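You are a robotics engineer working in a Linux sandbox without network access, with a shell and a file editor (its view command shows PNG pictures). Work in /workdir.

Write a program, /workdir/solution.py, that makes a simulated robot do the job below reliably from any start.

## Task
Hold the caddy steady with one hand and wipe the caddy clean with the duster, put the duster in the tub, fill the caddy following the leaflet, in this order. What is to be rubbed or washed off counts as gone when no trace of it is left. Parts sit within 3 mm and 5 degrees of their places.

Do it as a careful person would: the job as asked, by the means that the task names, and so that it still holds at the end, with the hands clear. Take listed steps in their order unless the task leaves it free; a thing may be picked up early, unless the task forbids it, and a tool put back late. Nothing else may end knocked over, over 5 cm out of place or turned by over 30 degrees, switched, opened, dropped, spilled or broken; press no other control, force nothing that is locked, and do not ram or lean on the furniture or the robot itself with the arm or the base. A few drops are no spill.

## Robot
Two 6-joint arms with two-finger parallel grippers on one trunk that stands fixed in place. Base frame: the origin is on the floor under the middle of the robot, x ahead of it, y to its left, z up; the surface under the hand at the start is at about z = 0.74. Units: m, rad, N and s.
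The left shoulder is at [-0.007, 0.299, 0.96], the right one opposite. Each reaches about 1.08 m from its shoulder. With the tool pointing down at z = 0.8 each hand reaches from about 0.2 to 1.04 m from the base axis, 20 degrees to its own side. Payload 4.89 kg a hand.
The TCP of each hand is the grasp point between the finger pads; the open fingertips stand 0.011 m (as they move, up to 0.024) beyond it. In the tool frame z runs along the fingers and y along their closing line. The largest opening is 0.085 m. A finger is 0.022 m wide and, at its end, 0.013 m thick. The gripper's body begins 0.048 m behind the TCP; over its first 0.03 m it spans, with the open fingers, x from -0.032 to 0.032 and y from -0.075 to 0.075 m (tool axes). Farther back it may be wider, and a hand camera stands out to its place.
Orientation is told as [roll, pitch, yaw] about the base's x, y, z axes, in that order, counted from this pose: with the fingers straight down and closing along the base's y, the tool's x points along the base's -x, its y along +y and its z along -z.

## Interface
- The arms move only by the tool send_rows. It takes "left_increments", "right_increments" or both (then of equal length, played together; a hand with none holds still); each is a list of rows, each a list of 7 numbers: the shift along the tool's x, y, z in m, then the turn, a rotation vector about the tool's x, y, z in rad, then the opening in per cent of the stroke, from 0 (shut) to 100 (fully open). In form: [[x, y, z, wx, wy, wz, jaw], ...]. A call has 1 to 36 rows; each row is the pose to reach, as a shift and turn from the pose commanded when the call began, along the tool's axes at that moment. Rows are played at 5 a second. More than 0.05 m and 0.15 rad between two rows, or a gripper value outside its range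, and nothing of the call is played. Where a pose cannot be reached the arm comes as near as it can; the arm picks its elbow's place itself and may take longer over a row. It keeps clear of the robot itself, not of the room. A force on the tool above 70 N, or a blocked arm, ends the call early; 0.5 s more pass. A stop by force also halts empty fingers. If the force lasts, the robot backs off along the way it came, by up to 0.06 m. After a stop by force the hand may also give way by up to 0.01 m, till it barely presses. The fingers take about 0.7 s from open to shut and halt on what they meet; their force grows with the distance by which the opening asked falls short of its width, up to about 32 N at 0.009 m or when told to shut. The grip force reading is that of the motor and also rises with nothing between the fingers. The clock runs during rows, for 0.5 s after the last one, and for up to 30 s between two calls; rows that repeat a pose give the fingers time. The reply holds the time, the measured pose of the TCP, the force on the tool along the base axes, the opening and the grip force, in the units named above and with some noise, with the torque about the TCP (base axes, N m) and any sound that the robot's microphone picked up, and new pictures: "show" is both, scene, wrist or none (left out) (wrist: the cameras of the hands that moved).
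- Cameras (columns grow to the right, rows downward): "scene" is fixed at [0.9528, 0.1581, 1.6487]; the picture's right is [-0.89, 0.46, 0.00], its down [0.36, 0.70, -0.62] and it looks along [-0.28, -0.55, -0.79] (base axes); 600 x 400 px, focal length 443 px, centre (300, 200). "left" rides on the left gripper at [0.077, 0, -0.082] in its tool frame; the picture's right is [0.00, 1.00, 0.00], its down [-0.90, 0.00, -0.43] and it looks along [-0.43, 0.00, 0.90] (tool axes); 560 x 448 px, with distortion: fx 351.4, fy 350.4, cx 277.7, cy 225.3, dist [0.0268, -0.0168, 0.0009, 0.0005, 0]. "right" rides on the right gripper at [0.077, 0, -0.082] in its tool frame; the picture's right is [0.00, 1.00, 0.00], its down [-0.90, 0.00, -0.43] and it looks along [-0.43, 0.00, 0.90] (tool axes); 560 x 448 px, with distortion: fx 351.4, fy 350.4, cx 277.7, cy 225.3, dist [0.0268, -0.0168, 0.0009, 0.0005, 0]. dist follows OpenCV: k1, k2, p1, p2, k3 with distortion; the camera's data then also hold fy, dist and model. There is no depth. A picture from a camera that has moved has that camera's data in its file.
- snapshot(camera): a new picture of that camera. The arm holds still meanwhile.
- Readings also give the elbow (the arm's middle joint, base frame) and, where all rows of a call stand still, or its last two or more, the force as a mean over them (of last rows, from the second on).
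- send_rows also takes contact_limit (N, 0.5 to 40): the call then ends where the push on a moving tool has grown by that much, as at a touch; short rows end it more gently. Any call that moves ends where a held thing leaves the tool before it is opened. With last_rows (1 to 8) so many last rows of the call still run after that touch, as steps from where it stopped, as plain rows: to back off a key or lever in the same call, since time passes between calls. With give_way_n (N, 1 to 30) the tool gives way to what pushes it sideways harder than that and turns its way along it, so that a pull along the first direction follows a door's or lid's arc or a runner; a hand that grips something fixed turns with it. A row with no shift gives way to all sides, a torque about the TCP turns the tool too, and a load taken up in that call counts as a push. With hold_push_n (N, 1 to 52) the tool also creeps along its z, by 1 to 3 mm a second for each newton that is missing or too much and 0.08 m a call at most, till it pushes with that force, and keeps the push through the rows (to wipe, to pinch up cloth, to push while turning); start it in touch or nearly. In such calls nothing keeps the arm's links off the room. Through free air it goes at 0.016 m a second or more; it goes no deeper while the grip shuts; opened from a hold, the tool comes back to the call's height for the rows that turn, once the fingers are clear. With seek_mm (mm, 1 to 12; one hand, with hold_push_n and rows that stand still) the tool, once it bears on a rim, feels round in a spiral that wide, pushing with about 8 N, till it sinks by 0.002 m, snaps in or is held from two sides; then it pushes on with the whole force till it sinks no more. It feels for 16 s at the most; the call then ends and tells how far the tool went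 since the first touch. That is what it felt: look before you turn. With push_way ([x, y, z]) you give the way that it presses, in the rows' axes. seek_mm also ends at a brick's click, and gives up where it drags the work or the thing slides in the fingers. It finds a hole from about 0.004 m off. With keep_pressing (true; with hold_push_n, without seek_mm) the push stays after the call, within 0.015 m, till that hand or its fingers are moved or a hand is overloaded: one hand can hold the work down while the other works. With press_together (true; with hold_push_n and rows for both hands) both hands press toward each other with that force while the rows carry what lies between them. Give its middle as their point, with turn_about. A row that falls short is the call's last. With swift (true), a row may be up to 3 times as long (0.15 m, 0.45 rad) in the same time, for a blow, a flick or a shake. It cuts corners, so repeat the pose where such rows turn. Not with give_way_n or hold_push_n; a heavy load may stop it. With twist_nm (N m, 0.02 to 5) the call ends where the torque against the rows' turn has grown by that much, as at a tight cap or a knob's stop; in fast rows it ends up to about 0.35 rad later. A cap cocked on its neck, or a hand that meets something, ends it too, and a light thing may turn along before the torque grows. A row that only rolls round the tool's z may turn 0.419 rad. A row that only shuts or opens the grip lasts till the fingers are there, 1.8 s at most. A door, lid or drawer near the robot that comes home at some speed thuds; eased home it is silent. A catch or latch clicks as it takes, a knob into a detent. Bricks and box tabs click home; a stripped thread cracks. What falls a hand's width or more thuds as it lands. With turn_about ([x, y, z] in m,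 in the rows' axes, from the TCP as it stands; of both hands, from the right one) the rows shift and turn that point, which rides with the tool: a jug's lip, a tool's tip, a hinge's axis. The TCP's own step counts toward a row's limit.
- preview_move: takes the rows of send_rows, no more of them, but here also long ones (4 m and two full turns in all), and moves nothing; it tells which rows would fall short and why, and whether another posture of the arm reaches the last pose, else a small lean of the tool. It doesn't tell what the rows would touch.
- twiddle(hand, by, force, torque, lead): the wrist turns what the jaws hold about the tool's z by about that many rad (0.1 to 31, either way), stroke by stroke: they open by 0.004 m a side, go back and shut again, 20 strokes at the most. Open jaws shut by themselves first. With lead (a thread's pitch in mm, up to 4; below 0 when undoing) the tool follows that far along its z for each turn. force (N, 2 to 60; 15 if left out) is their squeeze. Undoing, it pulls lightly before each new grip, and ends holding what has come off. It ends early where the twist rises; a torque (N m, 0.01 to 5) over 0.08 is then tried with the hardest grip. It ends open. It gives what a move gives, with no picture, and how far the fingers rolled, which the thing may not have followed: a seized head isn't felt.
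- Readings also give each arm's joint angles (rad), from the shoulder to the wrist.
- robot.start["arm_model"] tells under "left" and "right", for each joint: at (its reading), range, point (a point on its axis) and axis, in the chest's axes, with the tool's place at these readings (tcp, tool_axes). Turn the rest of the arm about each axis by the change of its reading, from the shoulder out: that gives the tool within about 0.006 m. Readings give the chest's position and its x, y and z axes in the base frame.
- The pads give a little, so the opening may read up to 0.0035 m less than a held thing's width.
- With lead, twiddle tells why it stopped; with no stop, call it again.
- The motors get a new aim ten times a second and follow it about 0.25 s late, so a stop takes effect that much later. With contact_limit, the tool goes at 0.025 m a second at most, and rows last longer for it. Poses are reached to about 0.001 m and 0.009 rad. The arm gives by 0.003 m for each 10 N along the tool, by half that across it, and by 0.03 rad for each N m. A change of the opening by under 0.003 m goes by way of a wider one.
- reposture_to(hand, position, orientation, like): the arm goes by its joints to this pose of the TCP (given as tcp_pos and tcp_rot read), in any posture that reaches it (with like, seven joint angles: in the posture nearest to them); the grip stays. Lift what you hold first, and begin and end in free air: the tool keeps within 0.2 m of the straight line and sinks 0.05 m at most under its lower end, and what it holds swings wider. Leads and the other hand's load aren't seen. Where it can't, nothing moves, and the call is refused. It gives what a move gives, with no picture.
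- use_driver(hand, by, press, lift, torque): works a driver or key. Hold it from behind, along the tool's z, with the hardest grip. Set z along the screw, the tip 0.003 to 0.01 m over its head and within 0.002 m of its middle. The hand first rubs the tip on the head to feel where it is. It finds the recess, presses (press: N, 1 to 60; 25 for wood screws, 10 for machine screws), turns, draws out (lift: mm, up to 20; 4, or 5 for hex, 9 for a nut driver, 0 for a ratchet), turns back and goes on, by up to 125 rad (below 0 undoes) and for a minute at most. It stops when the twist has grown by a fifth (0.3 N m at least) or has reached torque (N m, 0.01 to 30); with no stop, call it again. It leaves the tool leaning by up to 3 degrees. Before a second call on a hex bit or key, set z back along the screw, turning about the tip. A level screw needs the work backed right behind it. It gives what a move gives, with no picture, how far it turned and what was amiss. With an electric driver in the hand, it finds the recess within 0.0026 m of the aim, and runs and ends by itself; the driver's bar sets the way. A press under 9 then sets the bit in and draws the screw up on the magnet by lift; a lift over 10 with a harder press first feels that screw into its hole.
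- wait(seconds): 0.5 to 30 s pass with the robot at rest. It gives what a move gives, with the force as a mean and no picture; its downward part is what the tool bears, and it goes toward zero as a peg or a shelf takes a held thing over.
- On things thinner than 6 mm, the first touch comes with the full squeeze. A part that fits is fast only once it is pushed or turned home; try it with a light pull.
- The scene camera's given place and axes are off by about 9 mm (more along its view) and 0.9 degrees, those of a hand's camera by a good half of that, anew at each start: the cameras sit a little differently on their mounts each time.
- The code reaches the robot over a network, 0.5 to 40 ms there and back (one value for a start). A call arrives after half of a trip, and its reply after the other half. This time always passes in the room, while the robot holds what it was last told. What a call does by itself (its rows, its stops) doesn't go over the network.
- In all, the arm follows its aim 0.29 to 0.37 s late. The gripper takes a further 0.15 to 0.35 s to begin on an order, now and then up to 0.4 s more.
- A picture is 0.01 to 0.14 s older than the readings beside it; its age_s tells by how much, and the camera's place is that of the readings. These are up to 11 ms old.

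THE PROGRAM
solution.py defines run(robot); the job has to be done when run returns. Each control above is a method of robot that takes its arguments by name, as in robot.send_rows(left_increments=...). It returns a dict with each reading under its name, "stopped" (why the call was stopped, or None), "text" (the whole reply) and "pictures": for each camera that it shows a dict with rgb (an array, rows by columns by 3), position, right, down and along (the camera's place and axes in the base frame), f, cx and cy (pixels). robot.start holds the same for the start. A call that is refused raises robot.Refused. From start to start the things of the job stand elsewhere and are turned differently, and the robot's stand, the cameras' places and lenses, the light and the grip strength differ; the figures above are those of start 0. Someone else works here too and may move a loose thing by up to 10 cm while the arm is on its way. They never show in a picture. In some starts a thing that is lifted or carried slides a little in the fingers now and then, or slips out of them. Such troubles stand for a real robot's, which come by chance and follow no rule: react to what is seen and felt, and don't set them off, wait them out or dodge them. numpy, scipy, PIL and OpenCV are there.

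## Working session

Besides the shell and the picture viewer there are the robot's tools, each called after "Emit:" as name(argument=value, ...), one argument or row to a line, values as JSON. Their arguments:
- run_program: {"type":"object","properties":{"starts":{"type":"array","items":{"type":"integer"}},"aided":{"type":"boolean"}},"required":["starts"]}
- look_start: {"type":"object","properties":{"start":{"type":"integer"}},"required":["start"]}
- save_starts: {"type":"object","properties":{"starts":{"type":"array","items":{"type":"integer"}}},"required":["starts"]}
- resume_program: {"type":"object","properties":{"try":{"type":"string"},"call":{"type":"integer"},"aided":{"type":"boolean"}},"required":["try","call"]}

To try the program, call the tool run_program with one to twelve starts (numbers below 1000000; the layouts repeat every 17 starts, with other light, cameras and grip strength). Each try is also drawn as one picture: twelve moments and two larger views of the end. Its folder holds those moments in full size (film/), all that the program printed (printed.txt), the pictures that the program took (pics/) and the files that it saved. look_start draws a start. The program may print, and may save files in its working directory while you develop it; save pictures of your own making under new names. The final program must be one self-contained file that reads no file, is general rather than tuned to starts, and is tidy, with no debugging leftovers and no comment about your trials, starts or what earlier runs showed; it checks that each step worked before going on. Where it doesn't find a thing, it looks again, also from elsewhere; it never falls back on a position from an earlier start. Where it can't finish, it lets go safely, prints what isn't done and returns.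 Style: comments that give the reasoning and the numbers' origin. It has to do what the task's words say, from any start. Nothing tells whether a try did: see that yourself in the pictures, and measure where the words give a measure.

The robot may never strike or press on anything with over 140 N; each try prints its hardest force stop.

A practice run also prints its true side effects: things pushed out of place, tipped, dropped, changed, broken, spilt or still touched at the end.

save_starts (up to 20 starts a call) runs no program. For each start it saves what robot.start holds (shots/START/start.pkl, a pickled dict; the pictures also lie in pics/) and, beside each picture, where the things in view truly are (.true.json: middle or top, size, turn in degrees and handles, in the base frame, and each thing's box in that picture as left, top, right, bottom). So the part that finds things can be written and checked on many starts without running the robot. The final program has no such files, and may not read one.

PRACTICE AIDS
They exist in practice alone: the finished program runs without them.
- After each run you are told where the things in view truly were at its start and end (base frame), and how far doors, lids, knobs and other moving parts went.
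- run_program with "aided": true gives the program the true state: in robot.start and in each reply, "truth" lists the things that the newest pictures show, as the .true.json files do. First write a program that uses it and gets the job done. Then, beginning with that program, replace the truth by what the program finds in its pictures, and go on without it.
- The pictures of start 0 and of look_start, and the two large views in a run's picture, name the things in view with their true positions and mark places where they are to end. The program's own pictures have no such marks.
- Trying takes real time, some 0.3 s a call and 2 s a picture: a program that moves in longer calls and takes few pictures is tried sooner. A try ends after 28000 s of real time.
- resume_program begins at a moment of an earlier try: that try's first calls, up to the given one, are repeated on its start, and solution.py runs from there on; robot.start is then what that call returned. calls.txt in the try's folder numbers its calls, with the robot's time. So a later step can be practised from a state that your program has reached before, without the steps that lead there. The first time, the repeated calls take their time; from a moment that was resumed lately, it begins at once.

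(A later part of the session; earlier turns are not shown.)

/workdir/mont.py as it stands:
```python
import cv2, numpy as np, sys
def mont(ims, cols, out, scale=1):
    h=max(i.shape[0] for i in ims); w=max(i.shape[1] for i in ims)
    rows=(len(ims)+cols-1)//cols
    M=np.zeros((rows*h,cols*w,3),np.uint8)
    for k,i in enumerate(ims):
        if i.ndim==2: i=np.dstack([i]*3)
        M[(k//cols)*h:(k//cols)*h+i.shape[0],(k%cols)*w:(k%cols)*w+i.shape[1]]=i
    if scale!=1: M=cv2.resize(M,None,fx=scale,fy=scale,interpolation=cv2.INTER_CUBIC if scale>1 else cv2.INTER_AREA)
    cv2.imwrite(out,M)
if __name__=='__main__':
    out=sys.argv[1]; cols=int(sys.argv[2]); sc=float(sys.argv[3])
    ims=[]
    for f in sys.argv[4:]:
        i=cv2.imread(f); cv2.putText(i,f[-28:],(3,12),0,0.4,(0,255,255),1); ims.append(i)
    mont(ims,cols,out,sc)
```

View /workdir/my/a.png

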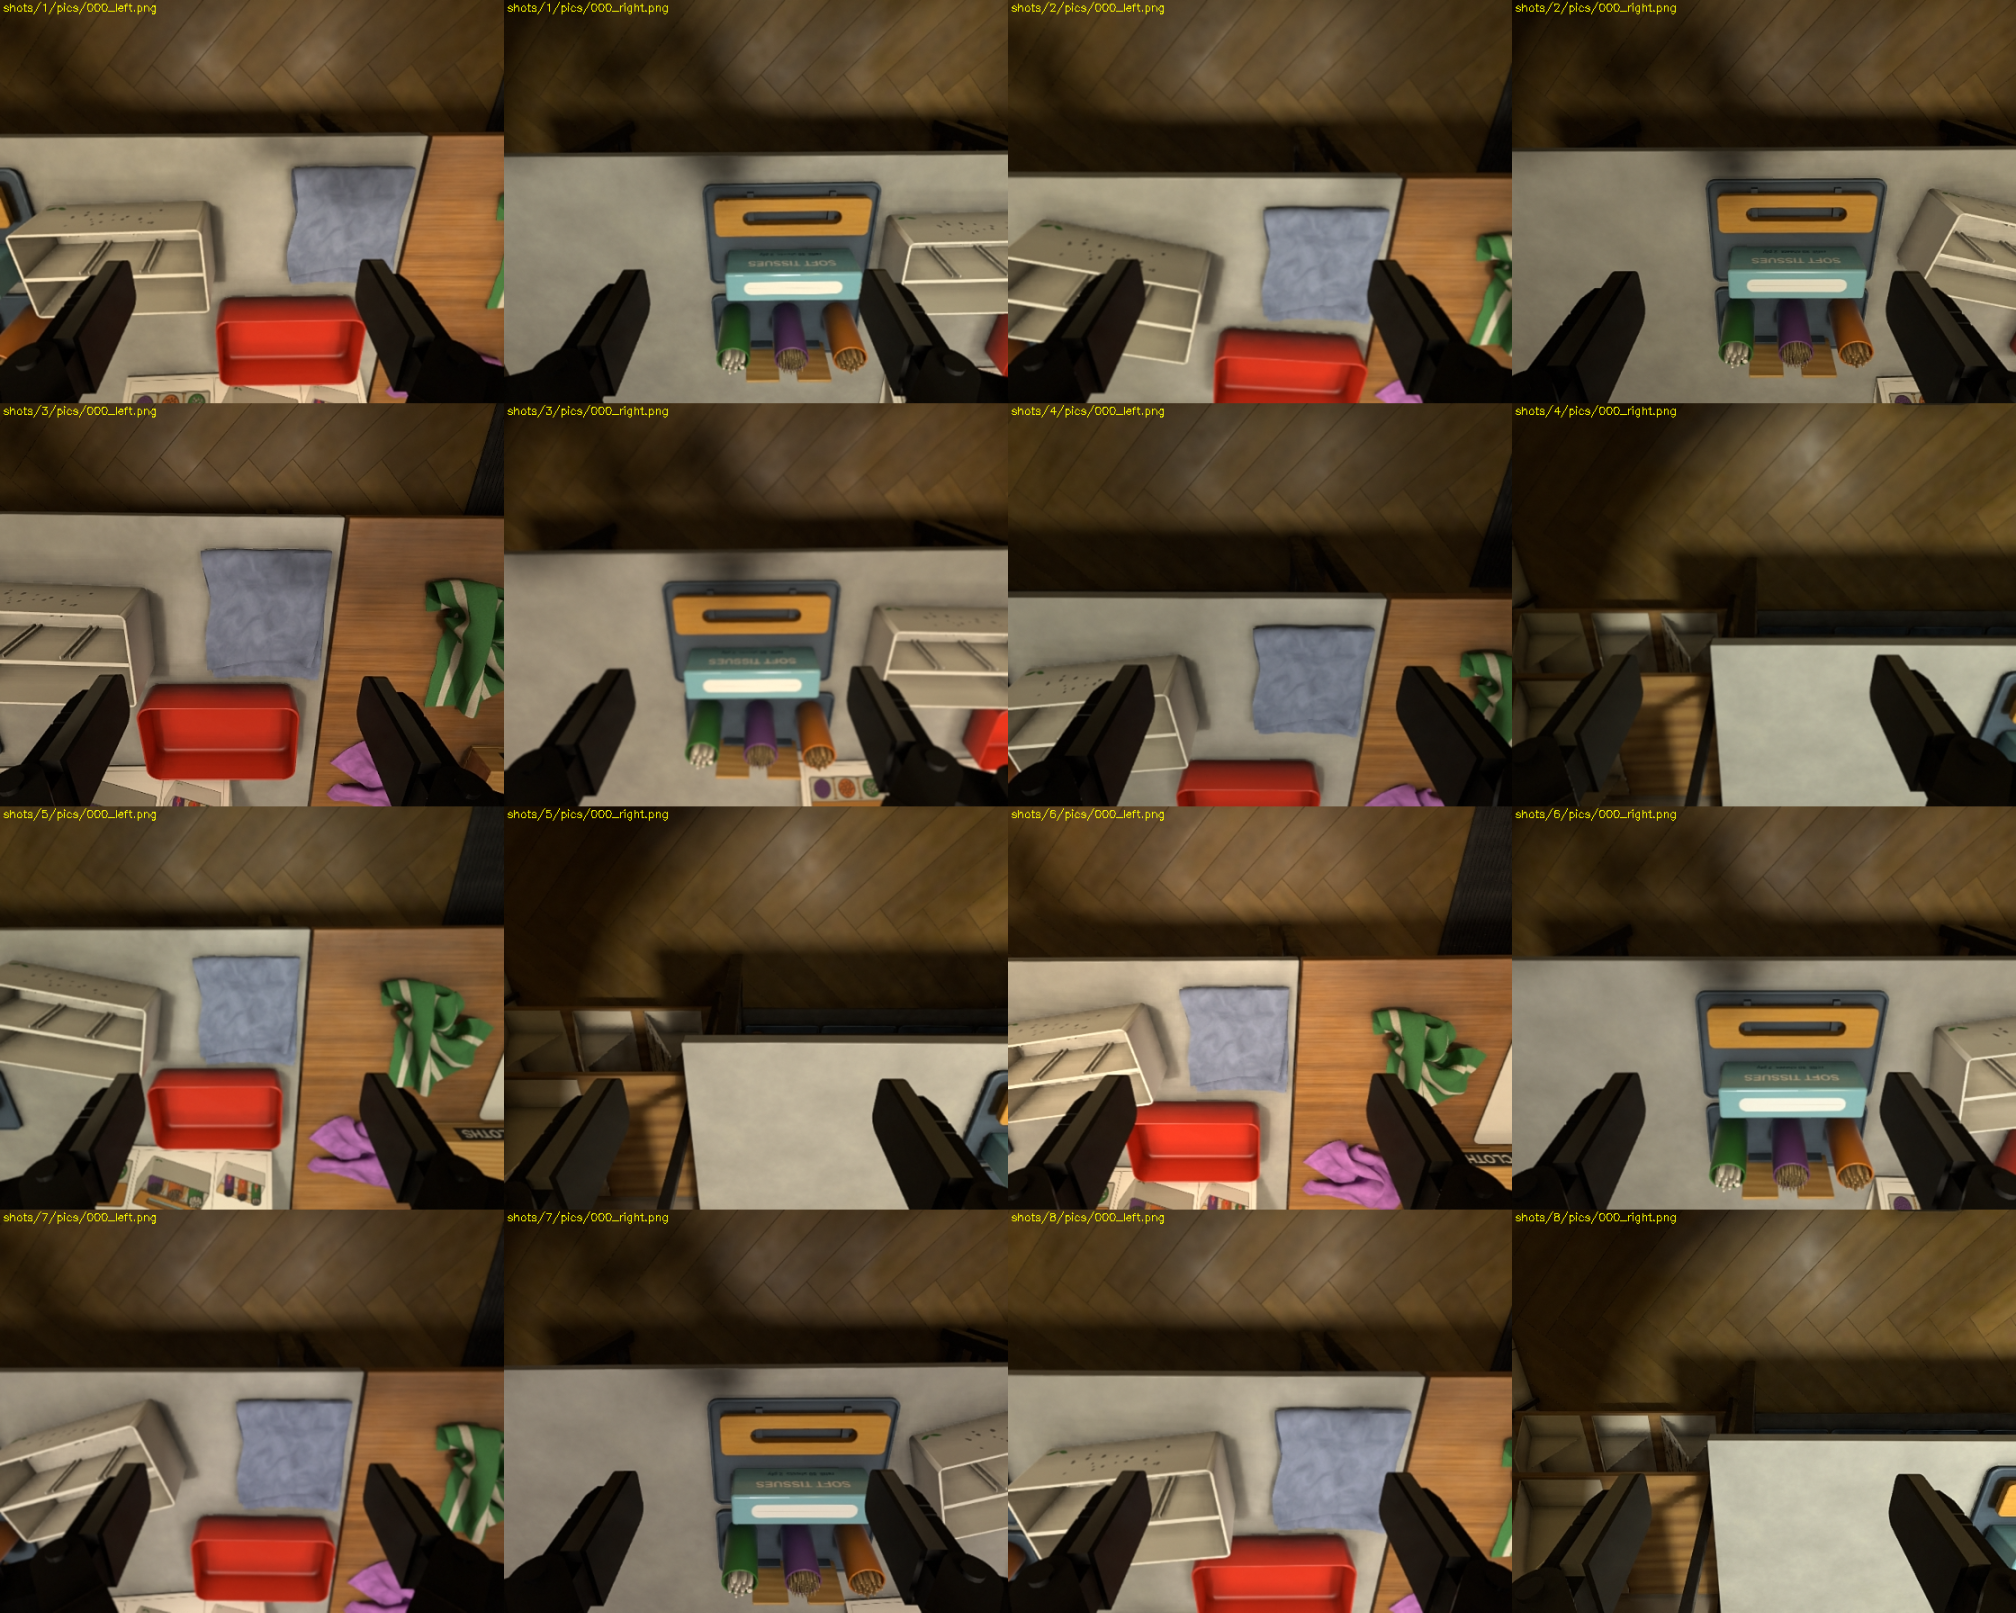

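```bash
cd /workdir; cat > leaf.py <<'E'
import cv2,numpy as np
from mont import mont
boxes={0:(20,70,230,310),1:(280,20,440,210),3:(300,45,480,250),4:(0,90,210,345),8:(40,95,260,330),12:(0,70,200,310),13:(380,50,560,280),15:(335,25,520,220)}
ims=[]
for s,(a,b,c,d) in boxes.items():
    i=cv2.imread(f'shots/{s}/pics/000_scene.png')[b:d,a:c]
    k=700/i.shape[0]
    ims.append(cv2.resize(i,None,fx=k,fy=k,interpolation=cv2.INTER_CUBIC))
mont(ims[:6],3,'my/a.png')
E
python3 leaf.py
```

```text
(no output)
```

View /workdir/my/a.png

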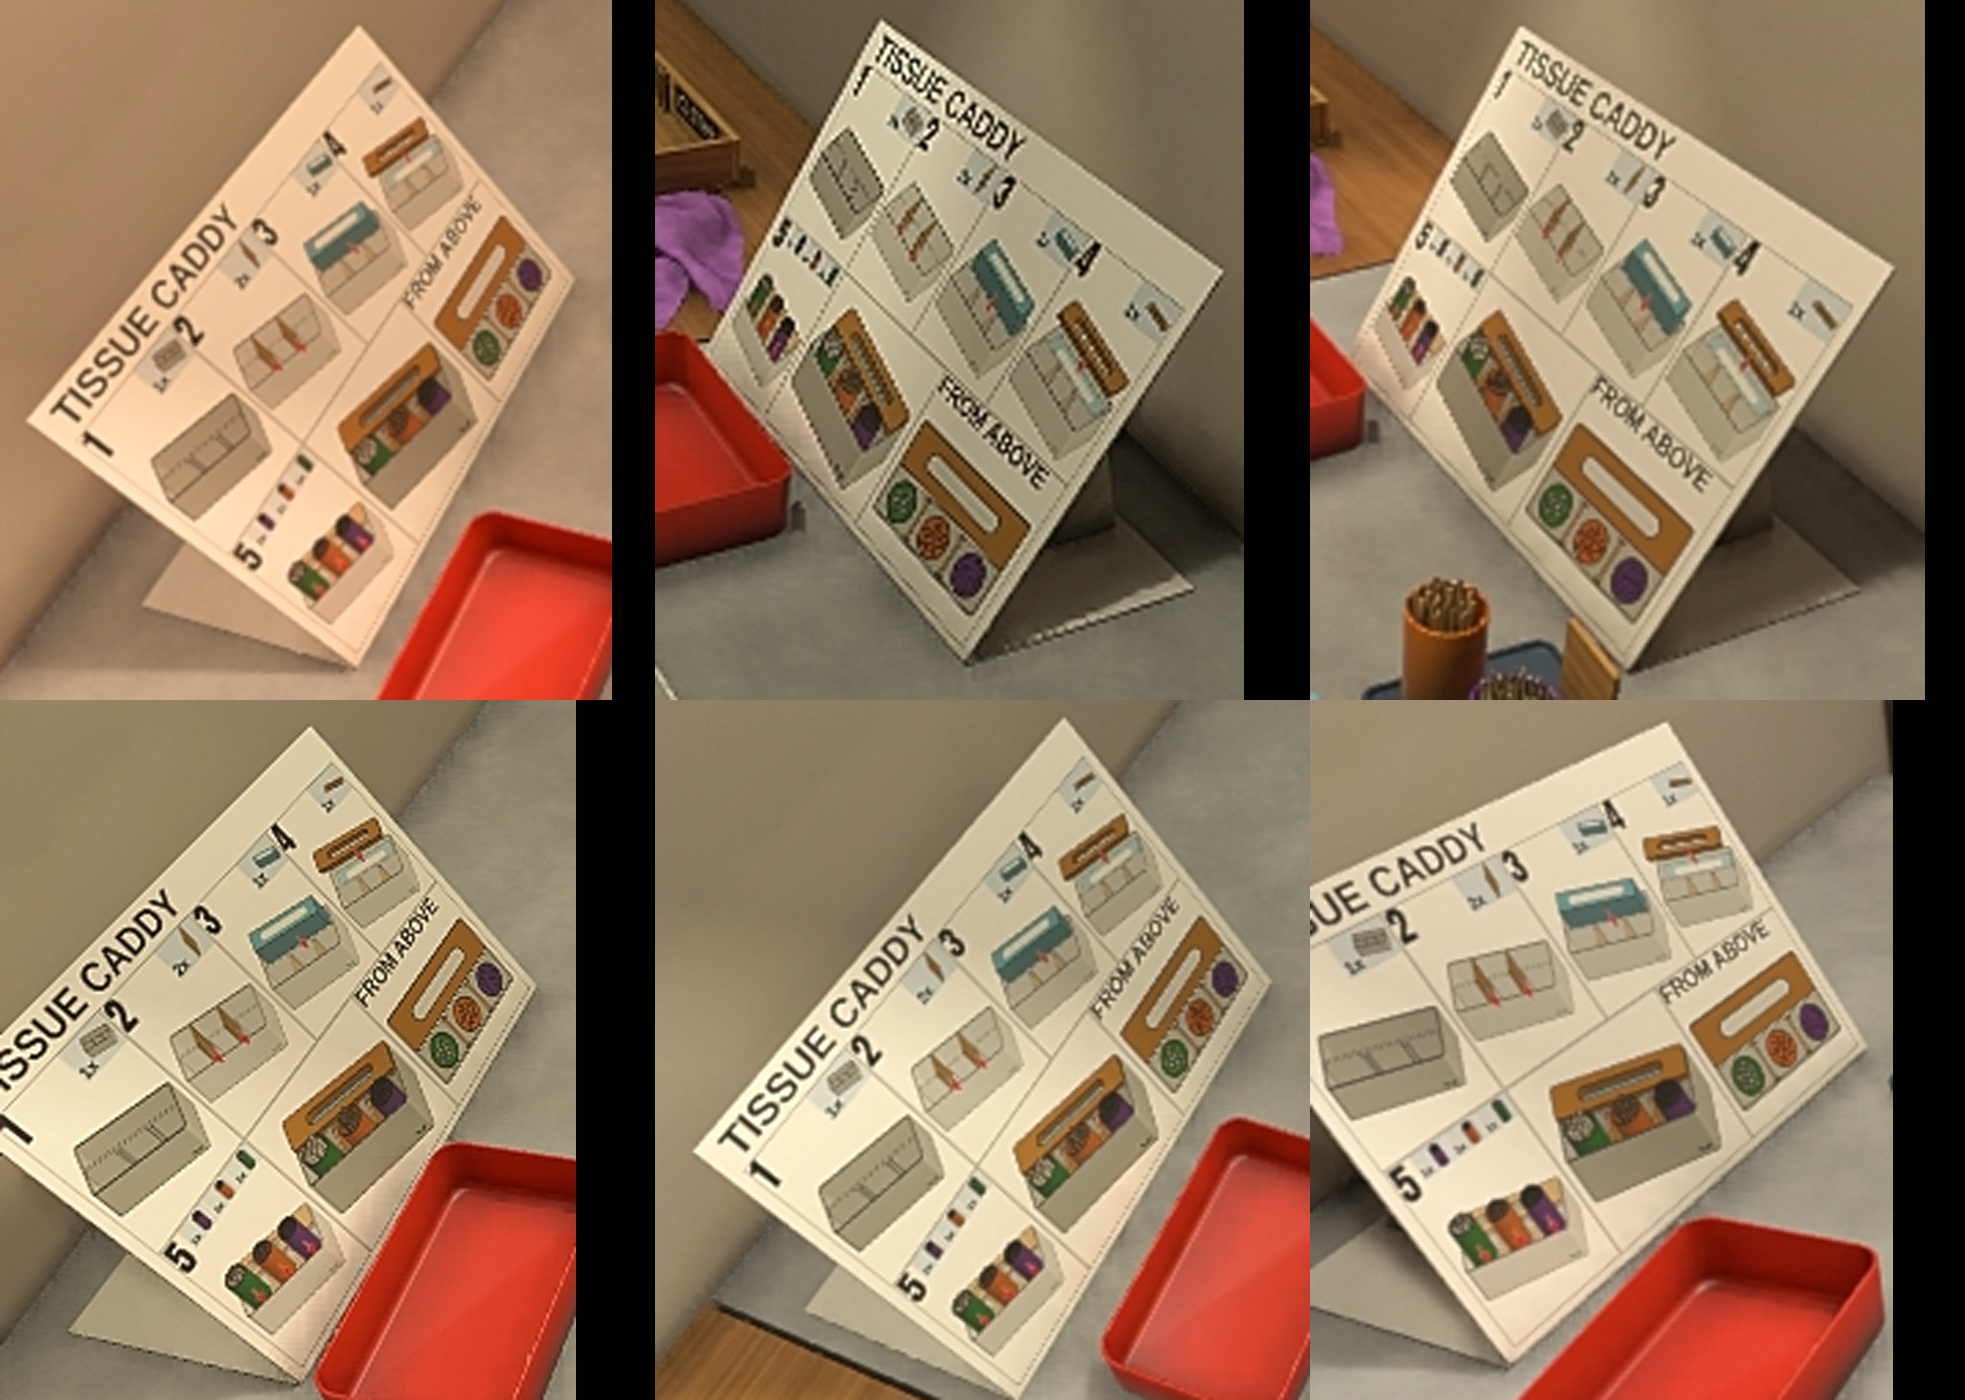

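Emit:
look_start(
  start=1,
)

```text
t: 0.0
left_tcp_pos: [0.5833, 0.3877, 1.0494]
left_tcp_rot: [0.0, 0.0, 0.0]
left_wrist_force: [0.1, -0.3, 0.2]
left_wrist_torque: [0.01, -0.01, 0.04]
left_width: 0.0851
left_gripper_force: 0.1
left_joint angles: [-0.197, 0.061, 0.0, 1.747, 1.81, 1.571, -0.197]
left_elbow: [0.0872, 0.4176, 1.3828]
right_tcp_pos: [0.5531, -0.0906, 1.0821]
right_tcp_rot: [0.002, 0.0, 0.0]
right_wrist_force: [-0.1, 0.8, -1.0]
right_wrist_torque: [0.02, -0.03, 0.01]
right_width: 0.0852
right_gripper_force: 0.1
right_joint angles: [0.361, 0.211, 0.0, 1.492, 1.703, 1.569, 0.361]
right_elbow: [0.1412, -0.383, 1.3769]
chest position: [0.0002, 0.0001, 0.96]
chest axes: [[1.0, 0.0, 0.0], [0.0, 1.0, 0.0], [0.0, 0.0, 1.0]]
pictures: runs/002_start1/pics/000_scene.png, runs/002_start1/pics/000_right.png, runs/002_start1/pics/000_left.png
```

View /workdir/runs/002_start1/pics/000_scene.png

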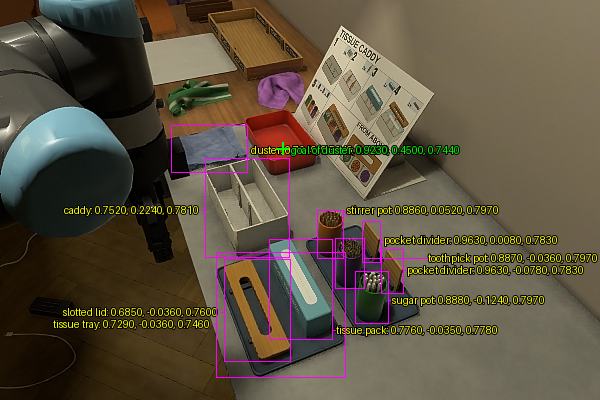

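```bash
cd /workdir; cat > base.py <<'E'
import numpy as np, cv2, json, pickle
from scipy.spatial.transform import Rotation as Rot
R0=np.diag([-1.,1.,-1.])
def rpy2R(r): return Rot.from_euler('xyz',r).as_matrix()@R0
def R2rpy(R): return Rot.from_matrix(R@R0).as_euler('xyz')
def Rz(a): return Rot.from_euler('z',a).as_matrix()
def Ry(a): return Rot.from_euler('y',a).as_matrix()
def Rx(a): return Rot.from_euler('x',a).as_matrix()
class Bot:
    def __init__(s,robot):
        s.r=robot; s.last=robot.start; s.cmd={}; s.jaw={}
        for h in('left','right'):
            s.cmd[h]=s.meas(h); s.jaw[h]=min(100.,s.last[h+'_width']/0.085*100)
    def meas(s,h): return np.array(s.last[h+'_tcp_pos']),rpy2R(s.last[h+'_tcp_rot'])
    def rows(s,h,way,step=0.04,turn=0.14):
        p0,Rs=s.cmd[h]; p,R=p0,Rs; out=[]; poses=[]
        for q,Q,j in way:
            q=np.array(q,float)
            rv=Rot.from_matrix(R.T@Q).as_rotvec()
            n=max(1,int(np.ceil(max(np.linalg.norm(q-p)/step,np.linalg.norm(rv)/turn)-1e-9)))
            for k in range(1,n+1):
                pk=p+(q-p)*k/n; Rk=R@Rot.from_rotvec(rv*k/n).as_matrix()
                poses.append((pk,Rk,j))
            p,R=q,Q
        return poses
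    def go(s,h,p,R=None,jaw=None,step=0.04,turn=0.14,**kw):
        if R is None: R=s.cmd[h][1]
        if jaw is None: jaw=s.jaw[h]
        return s.play(h,s.rows(h,[(p,R,jaw)],step,turn),**kw)
    def play(s,h,poses,**kw):
        while poses:
            ch,poses=poses[:20 if len(poses)>36 else 36],poses[20 if len(poses)>36 else 36:]
            p0,Rs=s.cmd[h]
            rows=[[*map(float,Rs.T@(p-p0)),*map(float,Rot.from_matrix(Rs.T@R).as_rotvec()),float(j)] for p,R,j in ch]
            s.last=s.r.send_rows(**{h+'_increments':rows},**kw)
            s.jaw[h]=ch[-1][2]
            if s.last['stopped']:
                s.cmd[h]=s.meas(h); print('STOP',s.last['stopped']); break
            s.cmd[h]=ch[-1][:2]
        return s.last
    def snap(s,c):
        r=s.r.snapshot(camera=c); return r['pictures'][c]
E
cat base.py > solution.py; cat >> solution.py <<'E'
def run(robot):
    b=Bot(robot)
    T={t['name']:t for t in robot.start['truth']}
    print(list(T))
    c=np.array(T['caddy']['centre'])
    def look(h,tgt,dist,pitch,yaw=0):
        R=Rz(yaw)@Ry(pitch)@R0
        along=R@np.array([-.43,0,.903]); cam=np.array(tgt)-along*dist
        p=cam-R@np.array([.077,0,-.082])
        r=b.go(h,p,R); print(h,p.round(3),b.meas(h)[0],r[h+'_tcp_rot'],r['t']); 
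        return b.snap(h)
    b.go('right',[0.5,-0.3,1.08])
    print(b.last['text'])
    look('left',[1.1,0.33,0.88],0.45,-0.5)
    look('left',[1.1,0.33,0.88],0.35,-0.5)
    look('left',c+[0,0,.04],0.25,0.44)
    look('left',c+[0,0,.04],0.2,0.2)
    look('left',c+[-.06,0,.0],0.25,-0.4)
    look('left',c+[-.06,0,.0],0.18,-0.6)
    look('left',[0.724,0.524,0.747],0.25,0.0)
    look('left',[0.724,0.524,0.747],0.25,-0.5)
    b.go('left',[0.55,0.5,1.05],R0)
    look('right',[0.685,-0.036,0.76],0.25,0.44)
    look('right',[0.685,-0.036,0.76],0.22,-0.6)
    look('right',[0.685,-0.036,0.76],0.25,-0.5,1.2)
    look('right',[0.92,-0.036,0.82],0.28,0.2)
    look('right',[0.95,-0.036,0.78],0.3,-0.3,1.3)
    r=robot.preview_move(right_increments=[[0,0,-0.5,0,0,0,100]]); print(r)
E
```

```text
(no output)
```

Emit:
run_program(
  starts=[1],
  aided=true,
)

```text
start 1: the program ran to its end; ended at 30 s after 29 calls; force stops 0; side effects: none; picture: runs/003_start1/film.png
truly, at the start (base frame, m): caddy middle [0.752, 0.224, 0.781], turned -88.0 degrees; duster middle [0.724, 0.524, 0.747]; duster tub top [0.923, 0.45, 0.744], turned -89.0 degrees; pocket divider middle [0.963, 0.008, 0.783], turned -90.0 degrees; pocket divider middle [0.963, -0.078, 0.783], turned -90.0 degrees; tissue pack middle [0.776, -0.035, 0.778], turned -89.0 degrees; slotted lid middle [0.685, -0.036, 0.76], turned -89.0 degrees; sugar pot middle [0.888, -0.124, 0.797], turned -90.0 degrees; stirrer pot middle [0.886, 0.052, 0.797], turned -90.0 degrees; toothpick pot middle [0.887, -0.036, 0.797], turned -90.0 degrees; tissue tray middle [0.729, -0.036, 0.746], turned -89.0 degrees
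truly, at the end (base frame, m): caddy middle [0.752, 0.224, 0.781], turned -88.0 degrees; duster middle [0.724, 0.524, 0.747]; duster tub top [0.923, 0.45, 0.744], turned -89.0 degrees; pocket divider middle [0.963, 0.008, 0.783], turned -90.0 degrees; pocket divider middle [0.963, -0.078, 0.783], turned -90.0 degrees; tissue pack middle [0.776, -0.035, 0.778], turned -89.0 degrees; slotted lid middle [0.685, -0.036, 0.76], turned -89.0 degrees; sugar pot middle [0.888, -0.124, 0.797], turned -90.0 degrees; stirrer pot middle [0.886, 0.052, 0.797], turned -90.0 degrees; toothpick pot middle [0.887, -0.036, 0.797], turned -90.0 degrees; pot tray middle [0.915, -0.035, 0.75], turned -90.0 degrees; tissue tray middle [0.729, -0.036, 0.746], turned -89.0 degrees
 22.2
right [ 0.65  -0.125  0.872] [ 0.6507 -0.1266  0.8715] [0.002, -0.505, 1.199] 24.7
right [ 0.911 -0.036  0.996] [ 0.8536 -0.0527  0.9721] [0.07, 0.056, 0.253] 27.1
right [ 0.922 -0.138  0.945] [ 0.8971 -0.1466  0.9147] [-0.133, -0.407, 1.59] 29.8
{'stopped': None, 'text': 'right hand would fall short: row 1 (row 1: joint 3 at its end (1 is at the shoulder); short by 0.139 m and 0.0 rad; no clear posture reaches the last pose from here; it does with the tool turned by [0.0, -0.489, -0.209] rad about the base axes)', 'right hand would fall short': 'row 1 (row 1: joint 3 at its end (1 is at the shoulder); short by 0.139 m and 0.0 rad; no clear posture reaches the last pose from here; it does with the tool turned by [0.0, -0.489, -0.209] rad about the base axes)', 'truth': [{'name': 'caddy', 'centre': [0.752, 0.224, 0.781], 'size': [0.224, 0.125, 0.082], 'yaw': -88.0, 'tilt': 0, 'foot_top_z': [0.74, 0.822]}, {'name': 'duster', 'centre': [0.724, 0.524, 0.747], 'corners': [[0.825, 0.601, 0.745], [0.639, 0.602, 0.747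], [0.638, 0.446, 0.753], [0.825, 0.452, 0.741]], 'top_z': 0.767}, {'name': 'duster tub', 'top': [0.923, 0.45, 0.744], 'size': [0.214, 0.134], 'yaw': -89.0}, {'name': 'pocket divider', 'centre': [0.963, 0.008, 0.783], 'size': [0.057, 0.005, 0.076], 'yaw': -90.0, 'tilt': 0, 'foot_top_z': [0.745, 0.821]}, {'name': 'pocket divider', 'centre': [0.963, -0.078, 0.783], 'size': [0.057, 0.005, 0.076], 'yaw': -90.0, 'tilt': 0, 'foot_top_z': [0.745, 0.821]}, {'name': 'tissue pack', 'centre': [0.776, -0.035, 0.778], 'size': [0.196, 0.051, 0.066], 'yaw': -89.0, 'tilt': 0, 'foot_top_z': [0.745, 0.811]}, {'name': 'slotted lid', 'centre': [0.685, -0.036, 0.76], 'size': [0.224, 0.06, 0.015], 'yaw': -89.0, 'tilt': 0, 'foot_top_z': [0.753, 0.768]}, {'name': 'sugar pot', 'centre': [0.888, -0.124, 0.797], 'size': [0.051, 0.051, 0.105], 'yaw': -90.0, 'tilt': 0, 'foot_top_z': [0.745, 0.85]}, {'name': 'stirrer pot', 'centre': [0.886, 0.052, 0.797], 'size': [0.051, 0.051, 0.105], 'yaw': -90.0, 'tilt': 0, 'foot_top_z': [0.745, 0.85]}, {'name': 'toothpick pot', 'centre': [0.887, -0.036, 0.797], 'size': [0.051, 0.051, 0.105], 'yaw': -90.0, 'tilt': 0, 'foot_top_z': [0.745, 0.85]}, {'name': 'pot tray', 'centre': [0.915, -0.035, 0.75], 'size': [0.26, 0.14, 0.021], 'yaw': -90.0, 'tilt': 0, 'foot_top_z': [0.74, 0.761]}, {'name': 'tissue tray', 'centre': [0.729, -0.036, 0.746], 'size': [0.26, 0.18, 0.013], 'yaw': -89.0, 'tilt': 0, 'foot_top_z': [0.74, 0.753]}], 'pictures': {}}
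```

```bash
cd /workdir; ls runs/003_start1 runs/003_start1/pics; cat runs/003_start1/printed.txt | cut -c1-300; cat runs/003_start1/calls.txt | cut -c1-200; python3 mont.py my/a.png 3 1.1 $(ls runs/003_start1/pics/*left.png | tail -8);  python3 mont.py my/b.png 3 1.1 $(ls runs/003_start1/pics/*right.png)
```

```text
runs/003_start1:
calls.txt
film
film.png
pics
printed.txt
solution.py

runs/003_start1/pics:
000_left.json
000_left.png
000_right.json
000_right.png
000_scene.json
000_scene.png
003_left.json
003_left.png
006_left.json
006_left.png
008_left.json
008_left.png
010_left.json
010_left.png
013_left.json
013_left.png
015_left.json
015_left.png
017_left.json
017_left.png
019_left.json
019_left.png
023_right.json
023_right.png
025_right.json
025_right.png
028_right.json
028_right.png
030_right.json
030_right.png
033_right.json
033_right.png
['caddy', 'duster', 'duster tub', 'pocket divider', 'tissue pack', 'slotted lid', 'sugar pot', 'stirrer pot', 'toothpick pot', 'tissue tray']
t: 1.9
left_tcp_pos: [0.5834, 0.3877, 1.0494]
left_tcp_rot: [0.0, 0.0, 0.0]
left_wrist_force: [-0.3, -0.7, 0.7]
left_wrist_torque: [-0.01, -0.02, 0.02]
left_width: 0.0851
left_gripper_force: 0.0
left_joint angles: [-0.197, 0.061, 0.0, 1.747, 1.81, 1.571, -0.197]
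left_elbow: [0.0872, 0.4176, 1.3828]
right_tcp_pos: [0.4978, -0.3004, 1.0818]
right_tcp_rot: [0.005, -0.001, 0.0]
right_wrist_force: [0.0, 0.8, 0.6]
right_wrist_torque: [0.01, 0.0, 0.03]
right_width: 0.0852
right_gripper_force: 0.0
right_joint angles: [-0.035, -0.129, 0.0, 1.848, 1.721, 1.566, -0.035]
right_elbow: [0.0053, -0.4113, 1.3783]
right joints allow a turn about the tool's z of: [2.967, -2.967]
chest position: [0.0002, 0.0001, 0.96]
chest axes: [[1.0, -0.0001, 0.0], [0.0001, 1.0, 0.0], [0.0, 0.0, 1.0]]
left [0.842 0.33  1.109] [0.8415 0.3308 1.1081] [0.002, -0.498, 0.002] 4.2
left [0.923 0.33  1.05 ] [0.9221 0.3277 1.0489] [0.001, -0.495, 0.002] 5.5
left [0.786 0.224 0.964] [0.7884 0.2232 0.9666] [-0.001, 0.438, 0.002] 7.5
left [0.763 0.224 0.919] [0.762  0.2233 0.9209] [0.0, 0.199, 0.004] 8.8
left [0.608 0.224 0.902] [0.6086 0.2234 0.9024] [0.002, -0.405, 0.002] 10.5
left [0.646 0.224 0.847] [0.6457 0.2233 0.8468] [-0.002, -0.595, 0.002] 11.6
left [0.693 0.524 0.891] [0.6904 0.523  0.8923] [-0.002, -0.002, -0.005] 13.9
left [0.628 0.524 0.859] [0.6277 0.5227 0.8569] [0.002, -0.499, 0.002] 15.3
right [ 0.719 -0.036  0.903] [ 0.7207 -0.0332  0.9042] [0.002, 0.437, 0.003] 19.9
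right [ 0.605 -0.036  0.846] [ 0.6054 -0.0363  0.8476] [0.0, -0.602, -0.002] 22.2
right [ 0.65  -0.125  0.872] [ 0.6507 -0.1266  0.8715] [0.002, -0.505, 1.199] 24.7
right [ 0.911 -0.036  0.996] [ 0.8536 -0.0527  0.9721] [0.07, 0.056, 0.253] 27.1
right [ 0.922 -0.138  0.945] [ 0.8971 -0.1466  0.9147] [-0.133, -0.407, 1.59] 29.8
{'stopped': None, 'text': 'right hand would fall short: row 1 (row 1: joint 3 at its end (1 is at the shoulder); short by 0.139 m and 0.0 rad; no clear posture reaches the last pose from here; it does with the tool turned by [0.0, -0.489, -0.209] rad about the base axes)', 'right hand would fall sho
1 1.9 s send_rows
2 4.2 s send_rows
3 4.2 s snapshot
4 5.5 s send_rows
5 5.5 s snapshot
6 7.5 s send_rows
7 7.5 s snapshot
8 8.8 s send_rows
9 8.8 s snapshot
10 10.5 s send_rows
11 10.5 s snapshot
12 11.6 s send_rows
13 11.6 s snapshot
14 13.9 s send_rows
15 13.9 s snapshot
16 15.3 s send_rows
17 15.4 s snapshot
18 17.2 s send_rows
19 19.9 s send_rows
20 19.9 s snapshot
21 22.2 s send_rows
22 22.2 s snapshot
23 24.7 s send_rows
24 24.7 s snapshot
25 27.1 s send_rows
26 27.1 s snapshot
27 29.8 s send_rows
28 29.8 s snapshot
29 29.8 s preview_move
```

View /workdir/my/a.png

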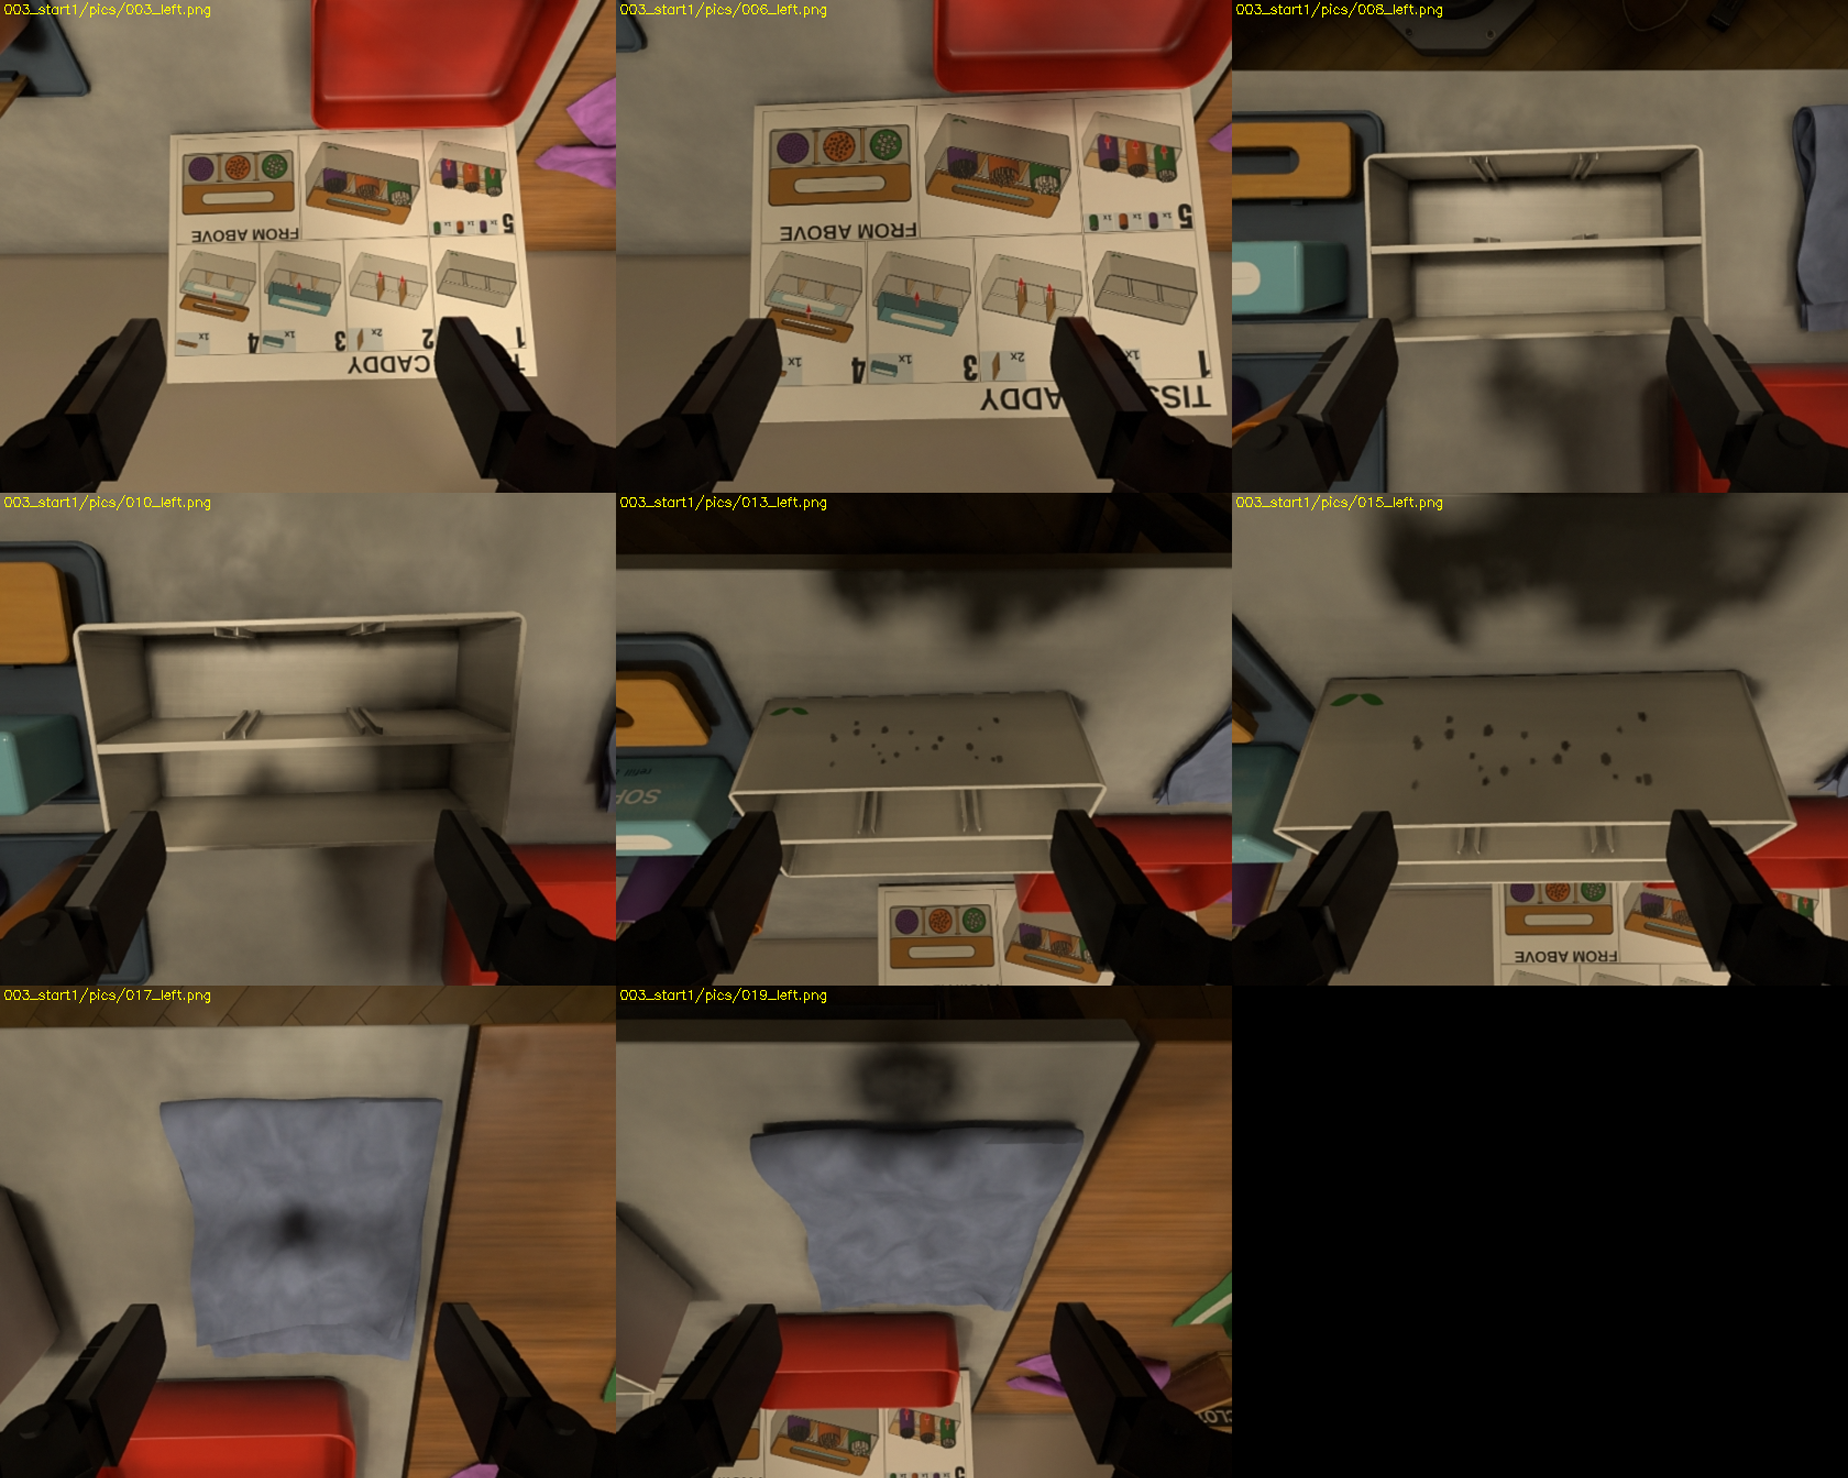

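View /workdir/my/b.png

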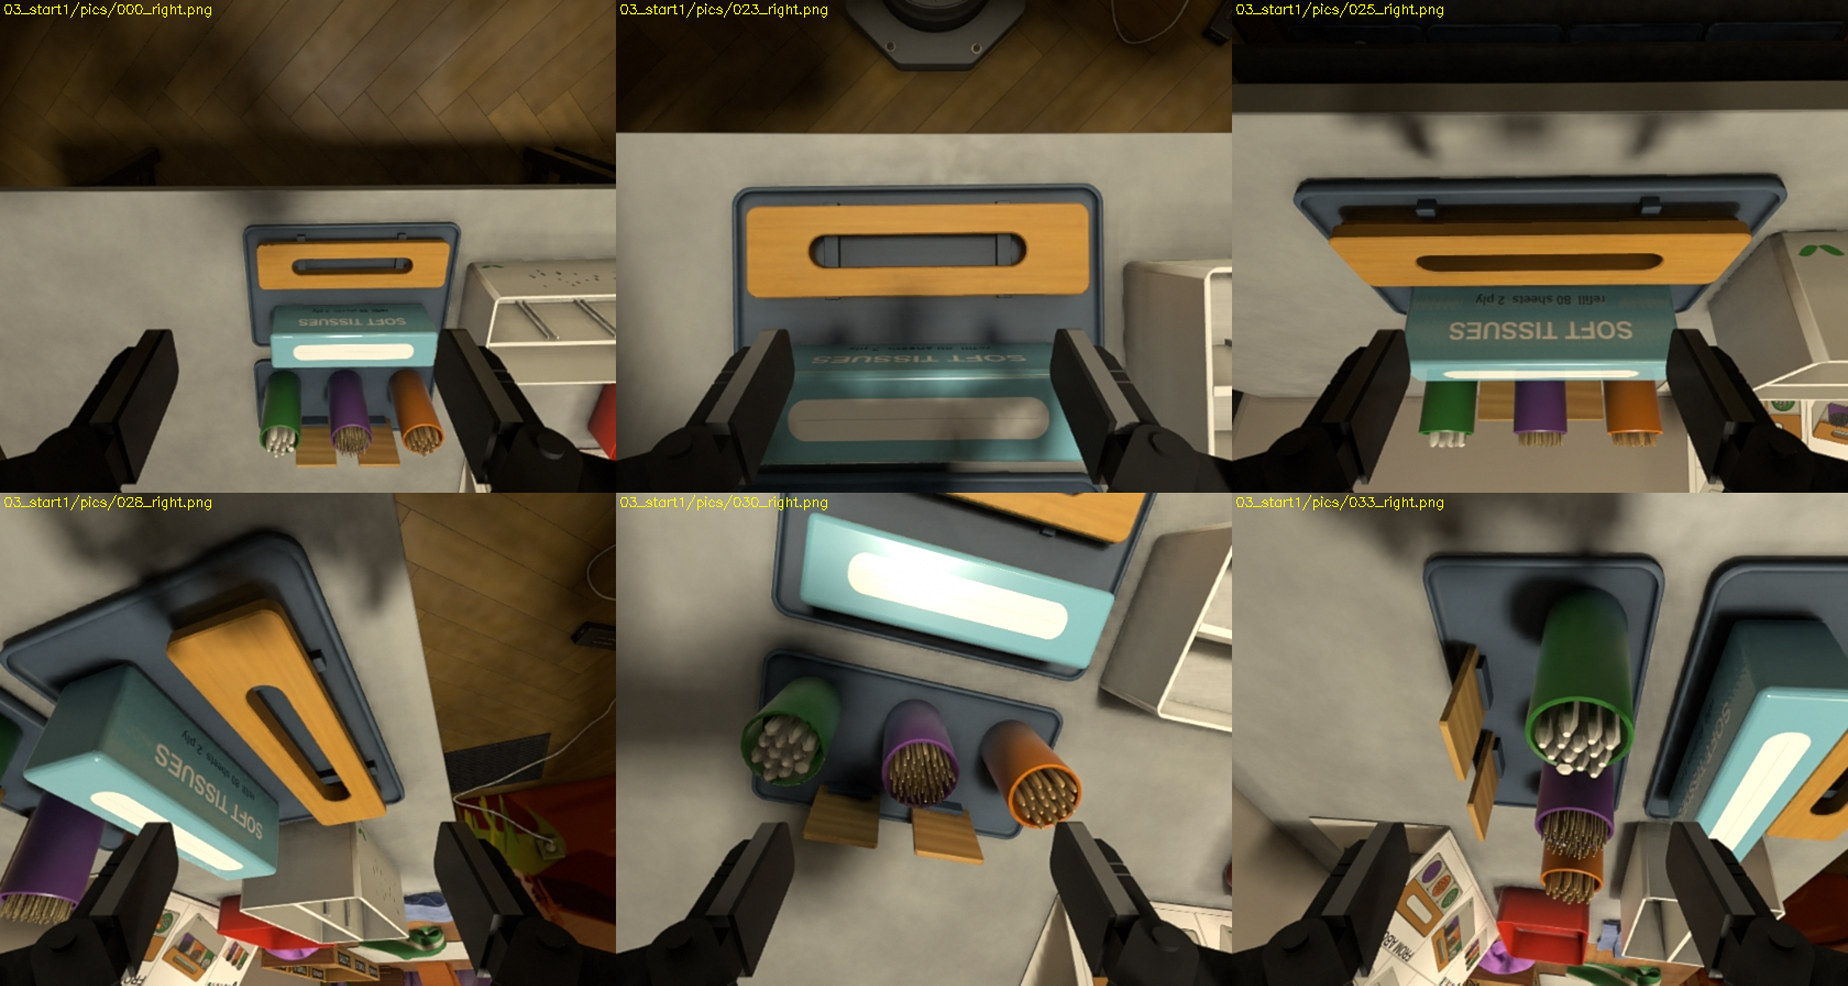

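```bash
cd /workdir; python3 -c "
import cv2
i=cv2.imread('runs/003_start1/pics/006_left.png')[70:390,110:560][::-1,::-1]
cv2.imwrite('my/a.png',cv2.resize(i,None,fx=3,fy=3,interpolation=cv2.INTER_CUBIC))"
cat > kin.py <<'E'
import numpy as np,pickle
from base import *
class Kin:
    def __init__(s,m,chest):
        k=[0,1,3,4,5,6]
        s.at=np.array(m['at'])[k]; s.rng=np.array(m['range'])[k]
        s.pt=np.array(m['point'])[k]+chest; s.ax=np.array(m['axis'])[k]; s.ax/=np.linalg.norm(s.ax,axis=1)[:,None]
        s.tcp=np.array(m['tcp'])+chest; s.R=np.array(m['tool_axes']).T
    def fk(s,q):
        R=np.eye(3); t=np.zeros(3); P=[];A=[]
        for i in range(6):
            P.append(R@s.pt[i]+t); A.append(R@s.ax[i])
            Q=Rot.from_rotvec(s.ax[i]*(q[i]-s.at[i])).as_matrix()
            t=t+R@(s.pt[i]-Q@s.pt[i]); R=R@Q
        return R@s.tcp+t,R@s.R,np.array(P),np.array(A)
    def ik(s,p,R,q):
        q=q.copy()
        for it in range(60):
            pp,RR,P,A=s.fk(q)
            e=np.r_[p-pp,0.3*Rot.from_matrix(R@RR.T).as_rotvec()]
            if np.linalg.norm(e)<1e-4: return q,True
            J=np.vstack([np.cross(A,pp-P).T,0.3*A.T])
            d=np.linalg.solve(J.T@J+1e-4*np.eye(6),J.T@e); d*=min(1,0.3/np.abs(d).max())
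            q=np.clip(q+d,s.rng[:,0],s.rng[:,1])
        return q,False
if __name__=='__main__':
    d=pickle.load(open('shots/1/start.pkl','rb'))
    K={h:Kin(d['arm_model'][h],np.array(d['chest position'])) for h in('left','right')}
    for h in K:
      for name,tip in [('div1',[0.963,0.016,0.812]),('div2',[0.963,-0.079,0.812]),('green',[0.888,-0.125,0.826]),('purple',[0.887,-0.036,0.826]),('orange',[0.887,0.062,0.826])]:
        out=[]
        for lean in range(0,50,5):
            sg=-1 if h=='left' else 1
            R=Ry(-np.radians(lean))@Rz(sg*np.pi)@R0
            r=[]
            for dz in (0,0.03):
                p=np.array(tip)-R[:,2]*0.02+[0,0,dz]
                q0=K[h].at.copy(); q0[5]=-2.6; q0[0]=.4
                q,ok=K[h].ik(p,R,q0); r.append(f'{q[2]:.2f}' if ok else '--')
            out.append(f'{lean}:'+'/'.join(r))
        print(h,name,' '.join(out),q.round(2))
E
python3 kin.py
```

```text
left div1 0:--/-- 5:--/-- 10:--/-- 15:--/-- 20:0.32/0.27 25:0.52/0.50 30:0.66/0.64 35:0.75/0.74 40:0.82/0.82 45:0.87/0.88 [ 0.35  1.15  0.88  2.78  1.82 -2.89]
left div2 0:--/-- 5:--/-- 10:--/-- 15:--/-- 20:--/-- 25:--/-- 30:--/-- 35:0.29/0.27 40:0.43/0.43 45:0.52/0.52 [ 0.45  1.32  0.52  2.57  1.89 -2.81]
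left green 0:--/-- 5:--/-- 10:--/-- 15:--/-- 20:0.06/-- 25:0.40/0.36 30:0.55/0.53 35:0.65/0.64 40:0.73/0.72 45:0.78/0.78 [ 0.54  1.18  0.78  2.66  1.95 -2.74]
left purple 0:--/-- 5:--/-- 10:0.37/0.30 15:0.57/0.53 20:0.71/0.68 25:0.82/0.80 30:0.91/0.90 35:0.98/0.97 40:1.04/1.03 45:1.08/1.08 [ 0.45  1.04  1.08  2.85  1.88 -2.81]
left orange 0:0.39/0.32 5:0.61/0.57 10:0.77/0.73 15:0.89/0.86 20:0.99/0.97 25:1.08/1.06 30:1.15/1.14 35:1.22/1.21 40:1.27/1.26 45:1.30/1.30 [ 0.33  0.93  1.3   2.99  1.8  -2.91]
right div1 0:--/-- 5:--/-- 10:--/-- 15:--/-- 20:--/-- 25:0.36/0.32 30:0.53/0.51 35:0.64/0.63 40:0.72/0.72 45:0.78/0.78 [ 0.39  1.2   0.78  2.73  1.84 -2.86]
right div2 0:--/-- 5:--/-- 10:--/-- 15:0.42/0.38 20:0.61/0.58 25:0.74/0.72 30:0.84/0.83 35:0.92/0.91 40:0.98/0.98 45:1.03/1.03 [ 0.27  1.08  1.03  2.88  1.76 -2.95]
right green 0:0.61/0.57 5:0.78/0.74 10:0.91/0.88 15:1.02/1.00 20:1.11/1.09 25:1.20/1.18 30:1.27/1.26 35:1.33/1.32 40:1.37/1.37 45:1.41/1.41 [ 0.24  0.88  1.41  3.06  1.74 -2.97]
right purple 0:0.23/-- 5:0.51/0.46 10:0.69/0.65 15:0.82/0.80 20:0.93/0.91 25:1.02/1.01 30:1.10/1.09 35:1.16/1.15 40:1.21/1.21 45:1.25/1.25 [ 0.36  0.95  1.25  2.96  1.82 -2.88]
right orange 0:--/-- 5:--/-- 10:0.07/-- 15:0.44/0.39 20:0.61/0.58 25:0.73/0.71 30:0.83/0.81 35:0.90/0.89 40:0.96/0.96 45:1.00/1.00 [ 0.48  1.07  1.    2.8   1.9  -2.79]
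```

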